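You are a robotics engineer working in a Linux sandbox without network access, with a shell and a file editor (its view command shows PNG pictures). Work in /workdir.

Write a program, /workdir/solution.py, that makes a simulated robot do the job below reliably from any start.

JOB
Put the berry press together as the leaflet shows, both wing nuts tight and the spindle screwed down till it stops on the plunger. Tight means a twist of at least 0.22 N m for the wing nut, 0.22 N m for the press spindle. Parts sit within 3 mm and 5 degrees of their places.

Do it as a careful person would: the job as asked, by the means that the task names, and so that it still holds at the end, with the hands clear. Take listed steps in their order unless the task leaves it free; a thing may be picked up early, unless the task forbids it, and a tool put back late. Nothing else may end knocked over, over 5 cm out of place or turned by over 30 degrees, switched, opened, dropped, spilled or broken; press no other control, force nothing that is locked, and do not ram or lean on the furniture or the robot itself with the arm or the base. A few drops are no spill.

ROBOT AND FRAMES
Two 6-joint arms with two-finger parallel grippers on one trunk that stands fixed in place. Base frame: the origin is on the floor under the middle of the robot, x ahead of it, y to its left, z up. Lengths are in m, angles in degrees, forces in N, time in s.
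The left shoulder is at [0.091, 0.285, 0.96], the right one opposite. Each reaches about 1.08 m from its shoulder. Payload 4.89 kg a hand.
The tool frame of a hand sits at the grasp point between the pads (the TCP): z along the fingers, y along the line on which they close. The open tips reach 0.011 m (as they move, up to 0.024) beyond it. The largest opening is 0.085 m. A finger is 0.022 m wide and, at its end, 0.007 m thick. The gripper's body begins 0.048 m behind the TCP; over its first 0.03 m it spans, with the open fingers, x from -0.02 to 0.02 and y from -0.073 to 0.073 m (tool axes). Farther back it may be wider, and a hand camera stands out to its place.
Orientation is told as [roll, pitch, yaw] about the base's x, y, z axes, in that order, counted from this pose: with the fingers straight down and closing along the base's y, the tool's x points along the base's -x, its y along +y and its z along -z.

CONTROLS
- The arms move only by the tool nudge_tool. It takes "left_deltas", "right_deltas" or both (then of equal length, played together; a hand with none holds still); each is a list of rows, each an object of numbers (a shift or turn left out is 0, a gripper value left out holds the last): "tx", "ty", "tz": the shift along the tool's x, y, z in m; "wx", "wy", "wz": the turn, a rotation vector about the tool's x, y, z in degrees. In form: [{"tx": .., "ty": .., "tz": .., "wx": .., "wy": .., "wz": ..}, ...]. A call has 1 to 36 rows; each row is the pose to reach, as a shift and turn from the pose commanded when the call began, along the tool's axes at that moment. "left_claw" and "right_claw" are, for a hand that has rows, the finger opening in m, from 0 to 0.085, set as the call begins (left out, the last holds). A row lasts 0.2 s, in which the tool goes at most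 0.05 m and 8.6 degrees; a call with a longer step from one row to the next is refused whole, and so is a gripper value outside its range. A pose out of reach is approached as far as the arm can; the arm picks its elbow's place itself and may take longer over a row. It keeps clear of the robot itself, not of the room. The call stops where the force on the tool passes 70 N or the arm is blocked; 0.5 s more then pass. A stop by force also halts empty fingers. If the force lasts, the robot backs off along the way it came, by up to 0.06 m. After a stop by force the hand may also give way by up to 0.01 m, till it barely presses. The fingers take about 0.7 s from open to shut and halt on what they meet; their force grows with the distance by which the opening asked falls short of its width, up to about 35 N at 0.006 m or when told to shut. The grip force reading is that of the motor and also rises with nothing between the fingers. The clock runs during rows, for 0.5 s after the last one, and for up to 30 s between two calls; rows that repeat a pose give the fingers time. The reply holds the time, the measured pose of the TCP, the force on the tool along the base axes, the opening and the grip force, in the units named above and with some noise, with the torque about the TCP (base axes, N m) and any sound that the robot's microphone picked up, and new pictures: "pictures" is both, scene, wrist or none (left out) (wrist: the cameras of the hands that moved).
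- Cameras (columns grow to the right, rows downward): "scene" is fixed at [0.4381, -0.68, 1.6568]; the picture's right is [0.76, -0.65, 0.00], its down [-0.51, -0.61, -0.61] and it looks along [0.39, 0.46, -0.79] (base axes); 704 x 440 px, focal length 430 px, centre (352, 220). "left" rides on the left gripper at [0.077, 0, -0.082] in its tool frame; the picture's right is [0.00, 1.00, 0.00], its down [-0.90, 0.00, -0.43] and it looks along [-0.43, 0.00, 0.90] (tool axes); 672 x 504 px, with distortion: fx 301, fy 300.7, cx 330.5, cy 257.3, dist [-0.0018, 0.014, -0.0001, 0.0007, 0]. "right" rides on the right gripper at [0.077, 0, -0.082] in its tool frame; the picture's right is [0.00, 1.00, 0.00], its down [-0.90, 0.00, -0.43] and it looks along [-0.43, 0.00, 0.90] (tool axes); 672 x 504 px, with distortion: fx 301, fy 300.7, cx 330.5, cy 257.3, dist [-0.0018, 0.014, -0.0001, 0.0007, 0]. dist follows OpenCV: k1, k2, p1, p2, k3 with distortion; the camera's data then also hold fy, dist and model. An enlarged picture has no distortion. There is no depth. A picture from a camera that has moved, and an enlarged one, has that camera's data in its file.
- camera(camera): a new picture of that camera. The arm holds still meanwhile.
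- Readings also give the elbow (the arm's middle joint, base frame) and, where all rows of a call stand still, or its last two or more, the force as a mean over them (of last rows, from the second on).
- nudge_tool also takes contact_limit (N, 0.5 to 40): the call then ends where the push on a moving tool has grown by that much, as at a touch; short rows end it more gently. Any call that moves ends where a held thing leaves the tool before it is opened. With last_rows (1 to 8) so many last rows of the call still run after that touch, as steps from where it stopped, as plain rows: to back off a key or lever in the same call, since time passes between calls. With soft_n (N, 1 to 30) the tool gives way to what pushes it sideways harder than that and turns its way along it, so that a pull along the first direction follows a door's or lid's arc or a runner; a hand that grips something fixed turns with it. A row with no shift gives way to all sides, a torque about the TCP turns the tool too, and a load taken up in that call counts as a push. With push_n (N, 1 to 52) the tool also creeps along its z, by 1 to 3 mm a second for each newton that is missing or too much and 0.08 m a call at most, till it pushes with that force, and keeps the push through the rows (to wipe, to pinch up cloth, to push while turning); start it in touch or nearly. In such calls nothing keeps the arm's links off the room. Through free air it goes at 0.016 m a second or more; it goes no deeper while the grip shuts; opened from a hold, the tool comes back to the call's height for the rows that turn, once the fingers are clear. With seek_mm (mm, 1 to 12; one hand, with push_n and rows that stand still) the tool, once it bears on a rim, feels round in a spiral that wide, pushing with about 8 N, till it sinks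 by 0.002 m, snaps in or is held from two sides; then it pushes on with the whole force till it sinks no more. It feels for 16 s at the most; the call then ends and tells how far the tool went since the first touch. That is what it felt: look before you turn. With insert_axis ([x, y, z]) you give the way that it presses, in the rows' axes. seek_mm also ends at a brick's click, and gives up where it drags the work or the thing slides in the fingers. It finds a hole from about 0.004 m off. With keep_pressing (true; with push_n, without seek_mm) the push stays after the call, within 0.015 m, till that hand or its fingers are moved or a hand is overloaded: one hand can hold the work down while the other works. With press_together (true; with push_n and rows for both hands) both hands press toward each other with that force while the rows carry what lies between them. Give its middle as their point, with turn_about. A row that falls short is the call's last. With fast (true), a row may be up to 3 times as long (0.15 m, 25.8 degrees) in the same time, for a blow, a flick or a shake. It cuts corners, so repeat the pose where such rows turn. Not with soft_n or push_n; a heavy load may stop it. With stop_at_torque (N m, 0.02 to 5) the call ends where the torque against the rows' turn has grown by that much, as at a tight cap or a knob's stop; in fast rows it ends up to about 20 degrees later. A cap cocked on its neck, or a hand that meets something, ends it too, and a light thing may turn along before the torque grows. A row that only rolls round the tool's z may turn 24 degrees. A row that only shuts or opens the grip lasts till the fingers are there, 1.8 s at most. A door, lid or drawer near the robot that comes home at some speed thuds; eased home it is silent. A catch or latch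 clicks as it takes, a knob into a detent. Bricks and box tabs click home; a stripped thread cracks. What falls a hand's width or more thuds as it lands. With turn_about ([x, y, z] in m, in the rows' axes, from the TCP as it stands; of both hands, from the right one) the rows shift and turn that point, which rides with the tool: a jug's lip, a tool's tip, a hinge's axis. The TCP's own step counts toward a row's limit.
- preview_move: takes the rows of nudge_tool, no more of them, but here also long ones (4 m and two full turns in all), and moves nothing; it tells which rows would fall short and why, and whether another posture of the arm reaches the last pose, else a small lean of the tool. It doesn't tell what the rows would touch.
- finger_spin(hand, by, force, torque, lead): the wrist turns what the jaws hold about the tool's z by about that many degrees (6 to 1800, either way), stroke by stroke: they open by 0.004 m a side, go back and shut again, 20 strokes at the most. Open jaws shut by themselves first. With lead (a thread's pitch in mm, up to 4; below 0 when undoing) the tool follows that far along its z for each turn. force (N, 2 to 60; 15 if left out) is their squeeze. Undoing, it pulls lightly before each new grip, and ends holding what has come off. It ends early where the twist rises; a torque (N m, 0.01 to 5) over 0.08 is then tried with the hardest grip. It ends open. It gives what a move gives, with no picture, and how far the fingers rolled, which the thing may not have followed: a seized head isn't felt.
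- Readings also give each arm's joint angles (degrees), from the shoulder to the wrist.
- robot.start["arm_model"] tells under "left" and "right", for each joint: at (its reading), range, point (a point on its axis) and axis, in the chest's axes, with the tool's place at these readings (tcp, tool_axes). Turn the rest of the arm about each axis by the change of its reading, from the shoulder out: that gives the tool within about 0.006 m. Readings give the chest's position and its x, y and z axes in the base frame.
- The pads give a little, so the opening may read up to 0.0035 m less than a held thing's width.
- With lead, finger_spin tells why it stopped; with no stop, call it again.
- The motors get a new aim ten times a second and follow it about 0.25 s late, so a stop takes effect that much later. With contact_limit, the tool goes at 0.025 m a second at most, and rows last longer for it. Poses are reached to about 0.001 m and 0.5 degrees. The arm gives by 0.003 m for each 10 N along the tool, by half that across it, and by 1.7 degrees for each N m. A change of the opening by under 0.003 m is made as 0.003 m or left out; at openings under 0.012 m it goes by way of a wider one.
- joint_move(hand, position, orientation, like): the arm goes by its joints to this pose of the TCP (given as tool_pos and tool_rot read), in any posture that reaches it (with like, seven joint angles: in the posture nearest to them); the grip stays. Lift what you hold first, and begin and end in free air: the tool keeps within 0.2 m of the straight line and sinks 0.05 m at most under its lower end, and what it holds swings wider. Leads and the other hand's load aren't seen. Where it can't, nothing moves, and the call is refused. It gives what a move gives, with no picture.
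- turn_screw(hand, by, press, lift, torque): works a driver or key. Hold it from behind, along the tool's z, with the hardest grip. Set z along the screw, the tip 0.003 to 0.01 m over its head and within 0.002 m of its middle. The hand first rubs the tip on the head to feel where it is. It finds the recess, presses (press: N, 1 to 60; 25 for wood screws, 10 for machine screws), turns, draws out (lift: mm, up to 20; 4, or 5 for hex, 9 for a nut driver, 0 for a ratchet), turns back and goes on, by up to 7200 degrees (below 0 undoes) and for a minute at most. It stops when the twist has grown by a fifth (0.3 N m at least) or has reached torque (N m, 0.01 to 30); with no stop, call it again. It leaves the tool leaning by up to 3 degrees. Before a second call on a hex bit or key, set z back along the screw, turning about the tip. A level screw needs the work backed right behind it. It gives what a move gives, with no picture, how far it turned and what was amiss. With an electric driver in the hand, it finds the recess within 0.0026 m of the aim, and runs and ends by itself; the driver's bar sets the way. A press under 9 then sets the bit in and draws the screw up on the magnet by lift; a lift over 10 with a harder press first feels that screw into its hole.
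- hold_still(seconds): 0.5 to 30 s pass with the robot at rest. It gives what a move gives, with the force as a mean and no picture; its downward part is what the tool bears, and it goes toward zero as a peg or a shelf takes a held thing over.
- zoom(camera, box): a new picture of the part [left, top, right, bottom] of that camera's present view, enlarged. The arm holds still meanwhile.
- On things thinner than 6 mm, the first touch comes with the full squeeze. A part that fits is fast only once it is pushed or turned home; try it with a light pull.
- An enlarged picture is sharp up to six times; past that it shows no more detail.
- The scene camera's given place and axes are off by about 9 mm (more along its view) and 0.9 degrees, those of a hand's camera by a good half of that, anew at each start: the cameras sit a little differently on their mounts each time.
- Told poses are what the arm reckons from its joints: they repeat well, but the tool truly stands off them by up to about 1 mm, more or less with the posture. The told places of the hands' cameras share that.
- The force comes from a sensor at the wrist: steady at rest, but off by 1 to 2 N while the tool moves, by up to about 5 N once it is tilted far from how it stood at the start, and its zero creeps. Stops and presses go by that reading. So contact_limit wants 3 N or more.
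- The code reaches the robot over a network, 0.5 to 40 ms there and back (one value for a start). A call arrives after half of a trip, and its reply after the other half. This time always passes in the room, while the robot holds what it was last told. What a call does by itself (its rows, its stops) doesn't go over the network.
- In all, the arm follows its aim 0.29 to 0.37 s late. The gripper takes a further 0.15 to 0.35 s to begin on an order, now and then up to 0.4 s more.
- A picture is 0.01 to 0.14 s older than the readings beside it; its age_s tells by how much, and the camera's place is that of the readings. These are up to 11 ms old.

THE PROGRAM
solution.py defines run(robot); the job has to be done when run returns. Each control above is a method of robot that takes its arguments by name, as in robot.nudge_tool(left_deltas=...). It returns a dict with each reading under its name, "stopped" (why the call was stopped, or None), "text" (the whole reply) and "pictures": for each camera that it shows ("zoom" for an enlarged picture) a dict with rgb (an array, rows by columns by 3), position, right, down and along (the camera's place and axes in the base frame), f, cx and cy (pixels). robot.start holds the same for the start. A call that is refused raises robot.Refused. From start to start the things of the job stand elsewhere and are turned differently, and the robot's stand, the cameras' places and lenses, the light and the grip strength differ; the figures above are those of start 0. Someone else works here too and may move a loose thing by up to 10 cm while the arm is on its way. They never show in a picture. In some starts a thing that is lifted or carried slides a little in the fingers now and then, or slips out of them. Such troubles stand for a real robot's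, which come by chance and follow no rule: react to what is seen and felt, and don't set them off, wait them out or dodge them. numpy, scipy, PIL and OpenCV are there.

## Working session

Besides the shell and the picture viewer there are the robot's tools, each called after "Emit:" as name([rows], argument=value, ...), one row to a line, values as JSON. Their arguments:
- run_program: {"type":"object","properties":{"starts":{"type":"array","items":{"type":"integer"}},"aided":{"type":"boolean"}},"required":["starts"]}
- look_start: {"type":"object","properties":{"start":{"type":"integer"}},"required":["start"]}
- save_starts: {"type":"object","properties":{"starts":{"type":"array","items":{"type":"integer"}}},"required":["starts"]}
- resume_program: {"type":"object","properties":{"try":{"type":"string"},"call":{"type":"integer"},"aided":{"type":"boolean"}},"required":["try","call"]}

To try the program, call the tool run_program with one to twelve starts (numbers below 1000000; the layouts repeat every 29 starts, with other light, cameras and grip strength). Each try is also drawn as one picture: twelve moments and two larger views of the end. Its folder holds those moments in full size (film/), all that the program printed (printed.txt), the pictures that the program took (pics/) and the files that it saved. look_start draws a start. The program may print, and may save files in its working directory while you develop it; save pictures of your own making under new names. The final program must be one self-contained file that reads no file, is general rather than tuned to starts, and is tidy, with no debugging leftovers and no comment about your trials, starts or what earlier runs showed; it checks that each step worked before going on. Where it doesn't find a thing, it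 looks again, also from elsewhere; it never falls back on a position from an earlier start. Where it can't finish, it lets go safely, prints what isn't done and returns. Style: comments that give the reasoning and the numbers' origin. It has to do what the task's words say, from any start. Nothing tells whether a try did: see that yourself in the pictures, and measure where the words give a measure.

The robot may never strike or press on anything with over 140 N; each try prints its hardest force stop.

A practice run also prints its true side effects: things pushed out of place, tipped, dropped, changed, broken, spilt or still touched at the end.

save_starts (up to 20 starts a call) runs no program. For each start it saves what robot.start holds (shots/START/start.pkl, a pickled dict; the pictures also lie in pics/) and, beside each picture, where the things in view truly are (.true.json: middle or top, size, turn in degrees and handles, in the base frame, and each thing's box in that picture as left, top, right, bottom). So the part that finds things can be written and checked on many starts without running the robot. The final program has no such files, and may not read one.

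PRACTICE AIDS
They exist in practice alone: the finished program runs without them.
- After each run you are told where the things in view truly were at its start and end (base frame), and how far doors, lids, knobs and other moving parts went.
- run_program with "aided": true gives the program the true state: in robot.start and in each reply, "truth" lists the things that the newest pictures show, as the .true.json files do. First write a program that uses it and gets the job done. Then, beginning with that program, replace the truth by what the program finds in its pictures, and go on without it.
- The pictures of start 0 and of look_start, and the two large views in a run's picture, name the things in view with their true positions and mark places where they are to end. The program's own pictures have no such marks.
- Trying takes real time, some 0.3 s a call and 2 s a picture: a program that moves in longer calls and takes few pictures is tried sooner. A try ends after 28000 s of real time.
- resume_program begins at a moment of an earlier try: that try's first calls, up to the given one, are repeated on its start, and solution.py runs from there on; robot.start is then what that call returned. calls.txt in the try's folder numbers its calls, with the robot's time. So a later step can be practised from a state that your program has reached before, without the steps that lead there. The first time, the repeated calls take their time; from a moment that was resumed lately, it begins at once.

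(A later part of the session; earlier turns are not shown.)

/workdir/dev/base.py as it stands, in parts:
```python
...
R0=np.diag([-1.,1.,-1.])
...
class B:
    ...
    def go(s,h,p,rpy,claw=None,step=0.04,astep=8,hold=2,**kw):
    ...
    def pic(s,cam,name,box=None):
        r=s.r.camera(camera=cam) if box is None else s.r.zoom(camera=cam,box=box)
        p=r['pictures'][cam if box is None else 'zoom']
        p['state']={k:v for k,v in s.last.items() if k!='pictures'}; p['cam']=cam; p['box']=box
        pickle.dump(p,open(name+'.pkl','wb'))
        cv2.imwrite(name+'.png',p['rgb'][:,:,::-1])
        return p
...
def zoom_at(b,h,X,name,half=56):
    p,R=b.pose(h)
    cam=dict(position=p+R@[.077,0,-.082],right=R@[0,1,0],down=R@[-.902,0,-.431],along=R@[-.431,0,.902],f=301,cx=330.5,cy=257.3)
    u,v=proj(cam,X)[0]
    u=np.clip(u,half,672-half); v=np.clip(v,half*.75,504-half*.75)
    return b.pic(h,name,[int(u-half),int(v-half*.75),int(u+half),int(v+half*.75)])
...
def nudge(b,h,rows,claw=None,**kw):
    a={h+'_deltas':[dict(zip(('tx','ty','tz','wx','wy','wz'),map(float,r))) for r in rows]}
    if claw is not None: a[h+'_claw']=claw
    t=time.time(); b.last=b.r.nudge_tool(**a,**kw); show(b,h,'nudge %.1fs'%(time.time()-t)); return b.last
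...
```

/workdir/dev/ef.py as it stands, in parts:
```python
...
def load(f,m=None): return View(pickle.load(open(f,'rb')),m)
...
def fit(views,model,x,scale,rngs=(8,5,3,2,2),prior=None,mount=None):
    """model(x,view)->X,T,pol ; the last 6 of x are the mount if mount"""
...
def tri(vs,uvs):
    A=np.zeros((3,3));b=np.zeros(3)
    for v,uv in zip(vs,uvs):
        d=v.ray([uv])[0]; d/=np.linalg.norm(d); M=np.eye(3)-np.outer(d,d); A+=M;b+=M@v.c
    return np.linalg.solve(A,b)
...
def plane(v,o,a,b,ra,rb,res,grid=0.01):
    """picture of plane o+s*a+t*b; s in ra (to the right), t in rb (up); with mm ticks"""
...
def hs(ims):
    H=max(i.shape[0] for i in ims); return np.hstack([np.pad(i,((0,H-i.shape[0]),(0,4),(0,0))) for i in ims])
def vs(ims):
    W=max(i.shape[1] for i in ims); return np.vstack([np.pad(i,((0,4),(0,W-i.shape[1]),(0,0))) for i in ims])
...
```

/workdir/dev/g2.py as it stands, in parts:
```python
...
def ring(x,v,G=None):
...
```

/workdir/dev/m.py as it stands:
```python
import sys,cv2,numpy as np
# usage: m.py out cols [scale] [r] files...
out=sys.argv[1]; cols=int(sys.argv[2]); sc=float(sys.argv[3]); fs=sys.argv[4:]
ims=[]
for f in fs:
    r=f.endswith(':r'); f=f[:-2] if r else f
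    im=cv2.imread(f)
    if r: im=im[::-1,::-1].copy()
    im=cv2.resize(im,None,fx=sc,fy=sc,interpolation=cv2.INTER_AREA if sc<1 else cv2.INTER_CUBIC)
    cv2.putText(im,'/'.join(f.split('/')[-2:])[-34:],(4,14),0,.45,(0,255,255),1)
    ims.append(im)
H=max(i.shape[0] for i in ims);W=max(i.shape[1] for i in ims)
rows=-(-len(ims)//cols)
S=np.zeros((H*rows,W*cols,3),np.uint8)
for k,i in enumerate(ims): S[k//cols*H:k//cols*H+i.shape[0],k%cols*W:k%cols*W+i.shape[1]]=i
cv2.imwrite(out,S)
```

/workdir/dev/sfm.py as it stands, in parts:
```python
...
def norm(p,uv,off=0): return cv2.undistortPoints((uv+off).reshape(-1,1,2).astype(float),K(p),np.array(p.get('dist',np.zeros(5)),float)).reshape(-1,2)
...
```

View /workdir/v/a.png

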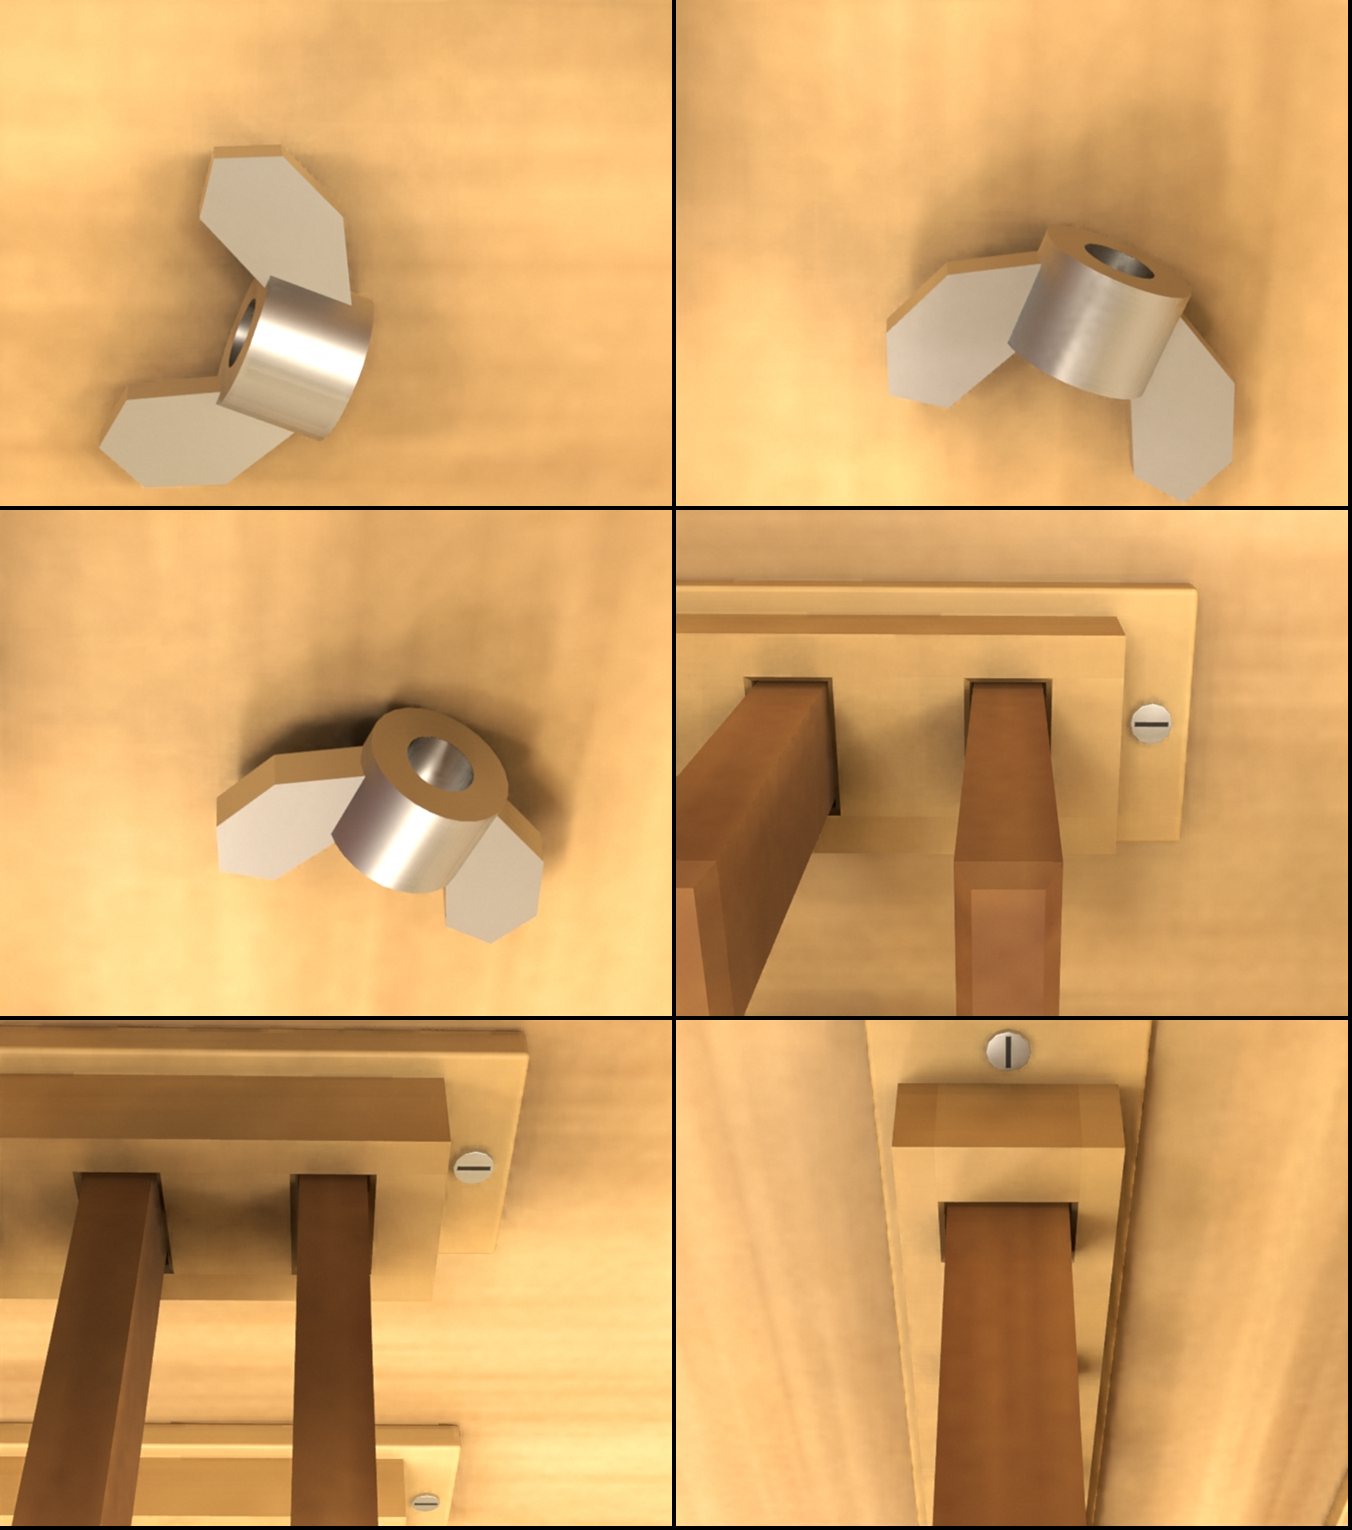

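```bash
cd /workdir; cat > dev/g5.py <<'E'
import sys,glob; sys.path.insert(0,'dev')
from ef import *
from g2 import ring
np.set_printoptions(suppress=True,precision=2,linewidth=150)
D='runs/007_start4/'; M=np.load(D+'mountL.npy'); L=lambda n:load(D+n+'.pkl',M)
V=[L('nz0'),L('nz1'),L('nz2')]
pts=[[(343,218),(948,274),(274,783)],[(283,156),(887,333),(217,823)],[(213,157),(889,392),(220,871)],[(200,217),(947,408),(274,880)],
[(227,484),(1234,384),(542,861)],[(146,487),(1232,462),(537,912)],[(100,447),(1186,501),(491,943)],[(127,399),(1134,474),(447,926)]]
P=np.array([tri(V,[a,(b[0]-676,b[1]),(c[0],c[1]-510)]) for a,b,c in pts]); print(P*1000)
base=tri(V[1:],[(1119-676,262),(440,763-510)]); print('base',base*1000)
w=(P[4:]-P[:4]).sum(0); w/=np.linalg.norm(w); mid=(P[4:]+P[:4])/2; a=mid[2]-mid[0]; a-=w*(a@w); a/=np.linalg.norm(a); n=np.cross(w,a)
print('w',w,'a',a); print((P-base)@np.c_[w,a,n]*1000)
i1=plane(V[1],base,w,a,(-.03,.03),(-.01,.035),.0001,.005); i2=plane(V[2],base,w,-n if n[2]<0 else n,(-.015,.015),(-.015,.015),.0001,.005)
R=[L('rz0'),L('rz1'),L('rz2')]
print('rack corner',tri(R,[(1124-676,635-510),(451,1141-1020),(893-676,1147-1020)])*1000,'slot',tri(R,[(1052-676,679-510),(376,1175-1020),(939-676,1202-1020)])*1000,tri(R[:2],[(965-676,679-510),(290,1174-1020)])*1000,'plate',tri(R[:2],[(1196-676,589-510),(527,1053-1020)])*1000,'screw',tri(R,[(1151-676,723-510),(474,1167-1020),(1008-676,1051-1020)])*1000)
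i3=plane(L('r0'),[.7,.3,.848],[0,1,0],[-1,0,0],(-.05,.02),(-.02,.02),.0002,.005)
D='runs/007_start4/'; MR=np.load('runs/006_start4/mount.npy'); LR=lambda n:load(D+n+'.pkl',MR)
g=[plane(LR(n),[.6,.1,1.05],[1,0,0],[0,0,1],(-.11,.11),(-.03,.22),.0005) for n in('gyz_30','gy_open','gx_12')]
g=[np.clip(255*(i/255.)**.55,0,255).astype('u1') for i in g]
cv2.imwrite('v/a.png',vs([hs([i1,i2,i3]),hs(g)]))
# which camera place is the more consistent: told or rebuilt from the tool reading
D='runs/006_start4/'
G=[.04615,.0483,.06495,.0681,.0128]
def m(x,v):
    X,T,p,vis=ring(x,v,G); return X,T,-p,vis
for reb in(0,1):
    V=[load(D+f'pz{k}.pkl') for k in range(13)]
    if reb:
        m0=V[0].R0.T@(V[0].c0-V[0].p['state']['right_tool_pos'])
        for v in V: v.c0=v.p['state']['right_tool_pos']+v.R0@m0
    x=np.r_[.7335,-.0978,.802,np.radians(-8.5),np.zeros(6)]
    x,med,inl,n=fit(V,m,x,[.003]*3+[.02]+[.004]*3+[.008]*3,rngs=(20,12,8,5,3,2,2),mount=True); print(x*1000,med,inl)
E
python3 dev/g5.py
```

```text
[[883.2   85.35 751.51]
 [876.32  78.31 751.1 ]
 [876.53  70.72 751.43]
 [883.32  69.16 751.66]
 [916.59  72.5  751.6 ]
 [917.29  62.61 751.13]
 [911.99  57.31 751.48]
 [905.73  60.69 751.5 ]]
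base [902.76  85.76 748.19]
w [ 0.93 -0.36  0.  ] a [-0.36 -0.93 -0.01]
[[-18.13   7.33  -3.37]
 [-22.05  16.37  -3.01]
 [-19.15  23.38  -3.38]
 [-12.25  22.42  -3.61]
 [ 17.65   7.44  -3.45]
 [ 21.83  16.44  -3.04]
 [ 18.77  23.27  -3.43]
 [ 11.71  22.35  -3.44]]
rack corner [680.16 319.51 766.32] slot [687.6  307.27 766.57] [687.88 292.22 766.26] plate [675.44 334.05 747.69] screw [699.9  327.18 749.57]
[ 734.65  -97.94  802.47 -149.08    0.06   -0.59   -2.27   -4.89   -5.89   -1.44] 0.2242916745286974 0.9805408137477887
[ 734.03  -97.83  802.37 -144.28   -0.8    -0.68   -2.62   -3.76   -2.18   -5.26] 0.31582156621136304 0.9676686031826218
```

View /workdir/v/a.png

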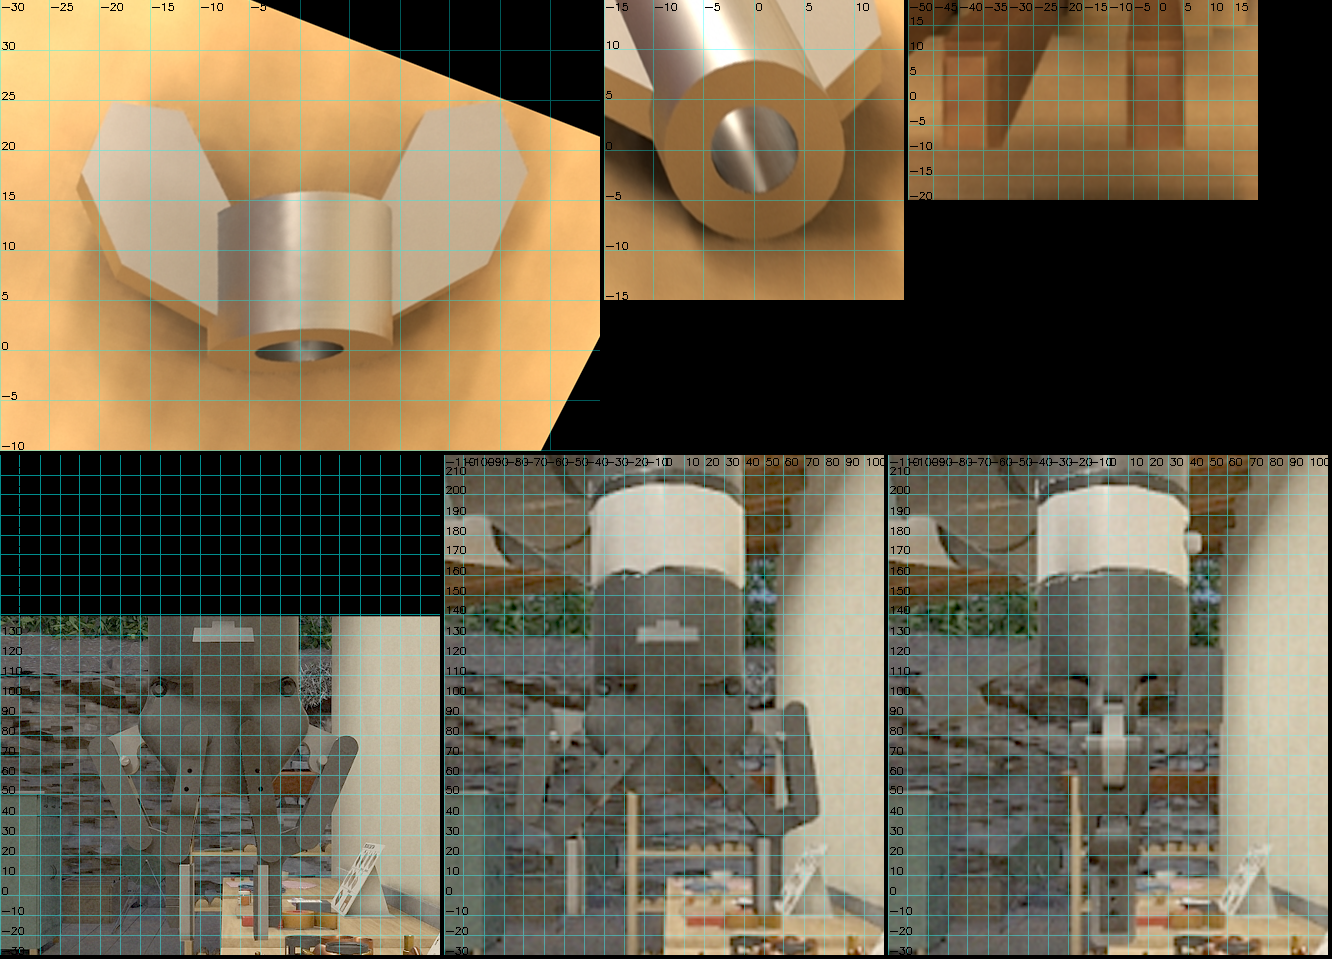

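```bash
cd /workdir; cat dev/base.py > solution.py; cat >> solution.py <<'E'
def run(robot):
    b=B(robot)
    c=np.array([0.9125,-0.128,0.0]); tgt=np.array([0.79,-0.14,0]); d=(tgt-c)/np.linalg.norm(tgt-c)
    b.go('right',[0.8,-0.15,1.02],[0,0,0],claw=0.0)
    b.pic('right','a0')
    b.go('right',c+d*.025+[0,0,.95],[0,0,0])
    b.go('right',c+d*.025+[0,0,.812],[0,0,0],step=.02)
    p0=c+d*.025
    for k in range(1,5):
        b.go('right',p0+d*.033*k+[0,0,.812],[0,0,0],step=.006,hold=0)
    b.go('right',p0+d*.125+[0,0,.812],[0,0,0],step=.006)
    b.go('right',p0+d*.125+[0,0,1.02],[0,0,0],step=.03)
    b.pic('right','a1')
    # hoop
    h=np.array([.876,-.362,0])
    b.go('right',h+[-.058,0,1.0],[0,0,90],claw=.045)
    b.go('right',h+[-.058,0,.80],[0,0,90]); b.pic('right','h0')
    b.go('right',h+[-.058,0,.765],[0,0,90],step=.01)
    nudge(b,'right',[[0]*6]*6,claw=0)
    b.go('right',h+[-.058,0,.80],[0,0,90],step=.01,hold=4); b.pic('right','h1')
    b.go('right',h+[-.058,0,1.02],[0,0,90],step=.03,hold=4)
    b.go('right',[.66,-.2,1.12],[0,0,90],step=.03,hold=4); b.pic('right','h2')
    b.go('right',[.66,-.2,1.12],[-40,0,90],step=.03,hold=4)
    b.go('left',[.60,.1,1.02],[0,0,0])
    b.go('left',[.62,-.0,1.02],[0,-85,-75]); b.pic('left','h3'); zoom_at(b,'left',[.70,-.2,1.1],'h4',120)
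    b.go('left',[.60,.15,1.08],[0,0,0])
    b.go('right',[.66,-.2,1.12],[0,0,90],step=.03,hold=4); b.pic('right','h5')
    b.go('right',h+[-.058,0,1.02],[0,0,90],step=.03)
    b.go('right',h+[-.058,0,.775],[0,0,90],step=.03)
    b.go('right',h+[-.058,0,.76],[0,0,90],step=.003,contact_limit=8)
    nudge(b,'right',[[0]*6]*4,claw=0.05)
    b.go('right',h+[-.058,0,.95],[0,0,90],step=.03)
    b.go('right',[.88,-.46,.93],[0,-20,0],claw=.085);b.pic('right','s0')
E
```

```text
(no output)
```

Emit:
run_program(starts=[11])

```text
start 11: the program ran to its end; ended at 66 s after 36 calls; force stops 0; side effects: none; picture: runs/008_start11/film.png
truly, at the start (base frame, m): press pan middle [0.898, -0.128, 0.846], turned -90.0 degrees; oak stave middle [0.75, 0.25, 0.798], turned -90.0 degrees; oak stave middle [0.75, 0.212, 0.798], turned -90.0 degrees; oak stave middle [0.75, 0.174, 0.798], turned -90.0 degrees; oak stave middle [0.75, 0.136, 0.798], turned -90.0 degrees; oak stave middle [0.75, 0.098, 0.798], turned -90.0 degrees; oak stave middle [0.75, 0.06, 0.798], turned -90.0 degrees; oak stave middle [0.87, 0.25, 0.798], turned -90.0 degrees; oak stave middle [0.87, 0.212, 0.798], turned -90.0 degrees; oak stave middle [0.87, 0.174, 0.798], turned -90.0 degrees; oak stave middle [0.87, 0.136, 0.798], turned -90.0 degrees; oak stave middle [0.87, 0.098, 0.798], turned -90.0 degrees; oak stave middle [0.87, 0.06, 0.798], turned -90.0 degrees; wooden plunger middle [0.721, -0.438, 0.798], turned -75.0 degrees; top hoop middle [0.876, -0.362, 0.747], turned -3.0 degrees; crossbar middle [0.801, -0.618, 0.753], turned 118.0 degrees
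truly, at the end (base frame, m): press pan middle [0.777, -0.137, 0.846], turned -91.0 degrees; oak stave middle [0.87, 0.25, 0.798], turned -90.0 degrees; oak stave middle [0.87, 0.212, 0.798], turned -90.0 degrees; oak stave middle [0.87, 0.174, 0.798], turned -90.0 degrees; oak stave middle [0.87, 0.136, 0.798], turned -90.0 degrees; oak stave middle [0.87, 0.098, 0.798], turned -90.0 degrees; oak stave middle [0.87, 0.06, 0.798], turned -90.0 degrees; wooden plunger middle [0.721, -0.438, 0.798], turned -75.0 degrees; top hoop middle [0.876, -0.361, 0.747], turned -3.0 degrees; crossbar middle [0.801, -0.618, 0.753], turned 118.0 degrees; wing nut middle [0.793, 0.354, 0.749], turned -29.0 degrees; press spindle middle [0.98, -0.45, 0.797], turned -90.0 degrees; leaflet middle [1.18, -0.239, 0.873], turned -85.0 degrees
```

```bash
cd /workdir; D=runs/008_start11; cat $D/log.txt | cut -c1-190; python3 dev/m.py v/a.png 3 0.7 $D/a?.png $D/h?.png $D/s0.png
```

```text
go right [ 0.8  -0.15  1.02] err mm [-0.1  0.3  0. ] deg [ 0.2 -0.1  0. ] F [-0.3, -0.3, -0.3] T [0.04, -0.04, 0.0] w 0.0 32.0 None 2.2 
go right [ 0.8876 -0.1304  0.95  ] err mm [-0.1 -0.7 -0.6] deg [-0.2  0.2  0. ] F [-0.5, -0.2, 0.1] T [0.03, -0.05, 0.0] w 0.0 31.7 None 3.9 
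go right [ 0.8876 -0.1304  0.812 ] err mm [0.4 0.  0.5] deg [-0.1  0.2  0. ] F [-0.4, -0.3, 0.1] T [0.05, -0.04, 0.02] w 0.0 31.4 None 6.3 
go right [ 0.8548 -0.1337  0.812 ] err mm [ 6.5 -1.2  2.3] deg [ 0.3 -1.4 -0.2] F [20.2, -0.7, 0.7] T [0.11, -0.28, -0.01] w 0.0 31.3 None 8.2 
go right [ 0.8219 -0.1369  0.812 ] err mm [ 0.8 -0.2  0.8] deg [ 0.  -0.3  0. ] F [20.4, -1.8, 2.5] T [0.08, -0.53, -0.12] w 0.0 31.3 None 10.2 
go right [ 0.7891 -0.1401  0.812 ] err mm [-0.3  0.9  0.7] deg [-0.1 -0.2 -0.2] F [20.2, 0.2, 0.1] T [0.14, -0.44, 0.04] w 0.0 31.6 None 12.0 
go right [ 0.7562 -0.1433  0.812 ] err mm [0.6 0.5 0.5] deg [0. 0. 0.] F [20.7, 1.4, -0.1] T [0.01, -0.49, -0.1] w 0.0 32.2 None 13.9 
go right [ 0.7632 -0.1426  0.812 ] err mm [-6.3 -0.5 -0.5] deg [-0.   1.3  0.2] F [4.7, -0.1, 2.4] T [0.01, 0.01, -0.02] w 0.0 31.8 None 15.3 
go right [ 0.7632 -0.1426  1.02  ] err mm [-0.4  0.3 -2. ] deg [-0.   0.3  0.3] F [-0.3, 0.3, -0.7] T [-0.06, -0.03, -0.01] w 0.0 31.3 None 17.7 
go right [ 0.818 -0.362  1.   ] err mm [0.3 0.3 0.4] deg [ 0.   0.  -0.2] F [-0.2, 0.0, 0.1] T [-0.01, -0.01, 0.0] w 0.0452 0.2 None 21.2 
go right [ 0.818 -0.362  0.8  ] err mm [ 0.  -0.4 -0.3] deg [0.  0.  0.3] F [-0.7, -0.4, 0.8] T [0.05, -0.09, 0.0] w 0.0452 0.0 None 23.4 
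go right [ 0.818 -0.362  0.765] err mm [-0.4 -0.2  0.3] deg [ 0.   0.1 -0.3] F [-0.2, 0.0, 0.4] T [-0.02, -0.02, 0.02] w 0.0452 0.0 None 25.3 
nudge 2.4s t 27.7 [0.8175, -0.3622, 0.7654] [0.1, 0.1, 89.8] F [-0.7, 0.0, 1.5] T [0.11, -0.02, 0.07] w 0.0257 41.2 None {}
go right [ 0.818 -0.362  0.8  ] err mm [-0.3  0.1  0.2] deg [ 0.  -0.3  0.2] F [0.0, 0.1, -1.6] T [-0.02, 0.08, -0.02] w 0.0257 42.1 None 30.0 
go right [ 0.818 -0.362  1.02 ] err mm [1.  0.3 0.2] deg [ 0.   0.2 -0.2] F [-0.6, 0.0, -1.1] T [0.01, 0.02, 0.0] w 0.0257 42.5 None 33.0 
go right [ 0.66 -0.2   1.12] err mm [ 0.5 -0.2 -0.4] deg [-0.1  0.2 -0.2] F [-0.3, -0.1, -1.4] T [0.01, 0.05, 0.01] w 0.0257 42.3 None 36.3 
go right [ 0.66 -0.2   1.12] err mm [-0.6 -0.1  0. ] deg [-0.   0.1  0.2] F [-1.2, 1.1, -3.0] T [-0.1, -0.2, -0.08] w 0.0257 42.5 None 38.9 
go left [0.6  0.1  1.02] err mm [-0.3 -0.4 -0.7] deg [0. 0. 0.] F [-0.1, 0.6, 0.2] T [-0.11, -0.01, 0.01] w 0.0852 0.1 None 40.8 
go left [ 0.62 -0.    1.02] err mm [-0.2  0.2  0.7] deg [0.08 0.09 0.1 ] F [6.3, -0.3, 2.5] T [0.22, 0.12, -0.8] w 0.0852 0.0 None 44.6 
go left [0.6  0.15 1.08] err mm [-0.1  0.6 -0.1] deg [-0.  -0.1 -0.3] F [-0.1, -0.1, 0.0] T [0.01, -0.03, 0.0] w 0.0852 0.1 None 48.5 
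go right [ 0.66 -0.2   1.12] err mm [-0.2  0.2  0.1] deg [ 0.2 -0.3  0.1] F [-0.2, 0.6, -1.5] T [-0.1, 0.05, 0.02] w 0.0257 41.6 None 50.9 
go right [ 0.818 -0.362  1.02 ] err mm [ 0.  -0.8  0.5] deg [-0.4 -0.   0.1] F [0.1, 0.1, -1.1] T [-0.05, 0.12, 0.0] w 0.0257 42.3 None 53.8 
go right [ 0.818 -0.362  0.775] err mm [ 0.   1.3 -0.2] deg [ 0.3  0.1 -0.4] F [0.5, -0.2, -1.6] T [0.02, 0.16, 0.02] w 0.0257 42.0 None 56.6 
go right [ 0.818 -0.362  0.76 ] err mm [0.3 0.8 5.5] deg [ 0.  -0.1  0.2] F [-0.1, 0.2, 0.0] T [0.0, 0.02, 0.01] w 0.0257 41.4 stopped in row 6 (right hand): the force on the tool changed by
nudge 1.3s t 60.2 [0.8184, -0.3612, 0.7655] [-0.1, 0.0, 90.2] F [0.0, 0.0, 0.2] T [-0.01, 0.0, 0.02] w 0.05 0.0 None {}
go right [ 0.818 -0.362  0.95 ] err mm [ 0.2  0.1 -0.4] deg [ 0.  -0.1  0.2] F [0.0, 0.3, -0.5] T [-0.05, 0.0, -0.02] w 0.05 0.1 None 62.6 
go right [ 0.88 -0.46  0.93] err mm [-0.5 -0.1  0.1] deg [-0.28  0.2  -0.3 ] F [-0.4, 0.3, -0.9] T [-0.04, -0.09, 0.0] w 0.0848 0.0 None 66.1 
```

View /workdir/v/a.png

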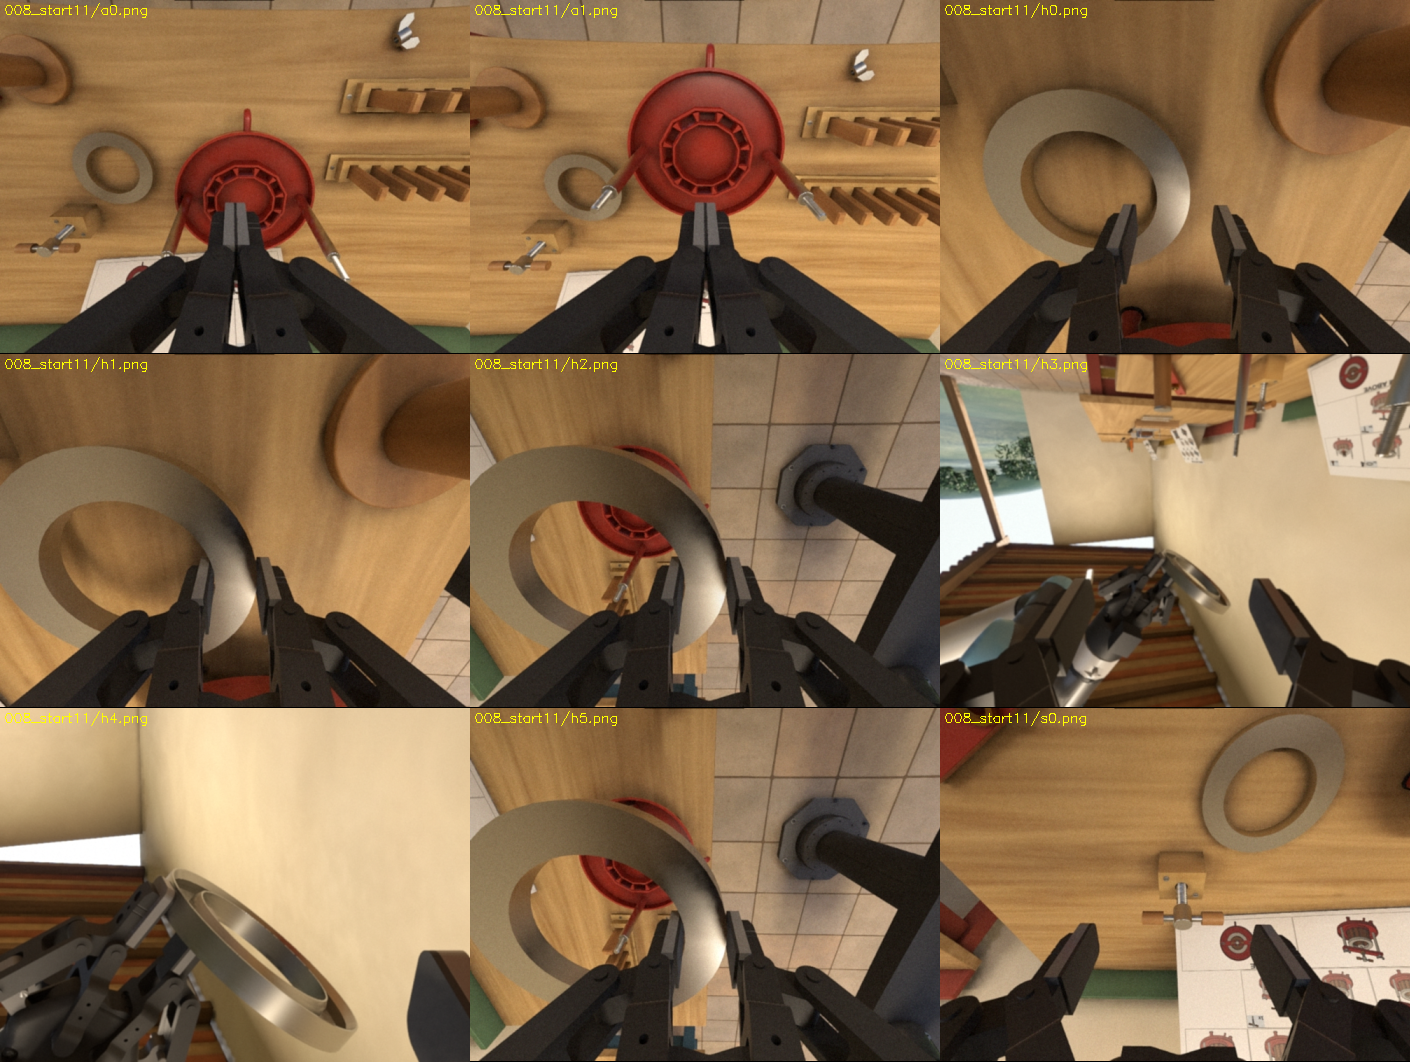

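```bash
cd /workdir; cat dev/base.py > solution.py; cat >> solution.py <<'E'
def run(robot):
    b=B(robot); k=0; truth={}
    def keep(r):
        for t in r.get('truth') or []: truth[(t['name'],tuple(t['centre']))]=t
    def snap(h):
        nonlocal k
        r=robot.camera(camera=h); keep(r); p=r['pictures'][h]; p['cam']=h; p['state']={a:v for a,v in b.last.items() if a not in('pictures','truth')}; pickle.dump(p,open(f's{k}.pkl','wb')); k+=1
    keep(robot.start)
    b.go('left',[.55,.55,1.1],[0,0,0])
    for x,pitch,ys in((.72,0,(-.68,-.46,-.24,-.02)),(.80,-15,(-.02,-.24,-.46,-.68))):
        for y in ys: b.go('right',[x,y,1.06],[0,pitch,0]); snap('right')
    b.go('right',[.55,-.55,1.1],[0,0,0])
    for x,pitch,ys in((.72,0,(.44,.22,0)),(.80,-15,(0,.22,.44))):
        for y in ys: b.go('left',[x,y,1.06],[0,pitch,0]); snap('left')
    pickle.dump(list(truth.values()),open('truth.pkl','wb'))
    if abs(robot.start['left_tool_pos'][0]-.6699)<.001:
        b.go('left',[.80,.05,1.08],[0,0,-90]); b.go('right',[.55,-.1,1.16],[0,-64.5,25]); b.pic('right','c0');zoom_at(b,'right',[.8,.05,1.16],'cz0',130)
        b.go('left',[.80,.05,1.08],[0,0,0]); zoom_at(b,'right',[.8,.05,1.16],'cz1',130)
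        b.go('left',[.80,.05,1.08],[0,0,-65],claw=.012); zoom_at(b,'right',[.8,.05,1.16],'cz2',130)
        b.go('left',[.80,.05,1.08],[0,0,25],claw=.012); zoom_at(b,'right',[.8,.05,1.16],'cz3',130)
E
```

```text
(no output)
```

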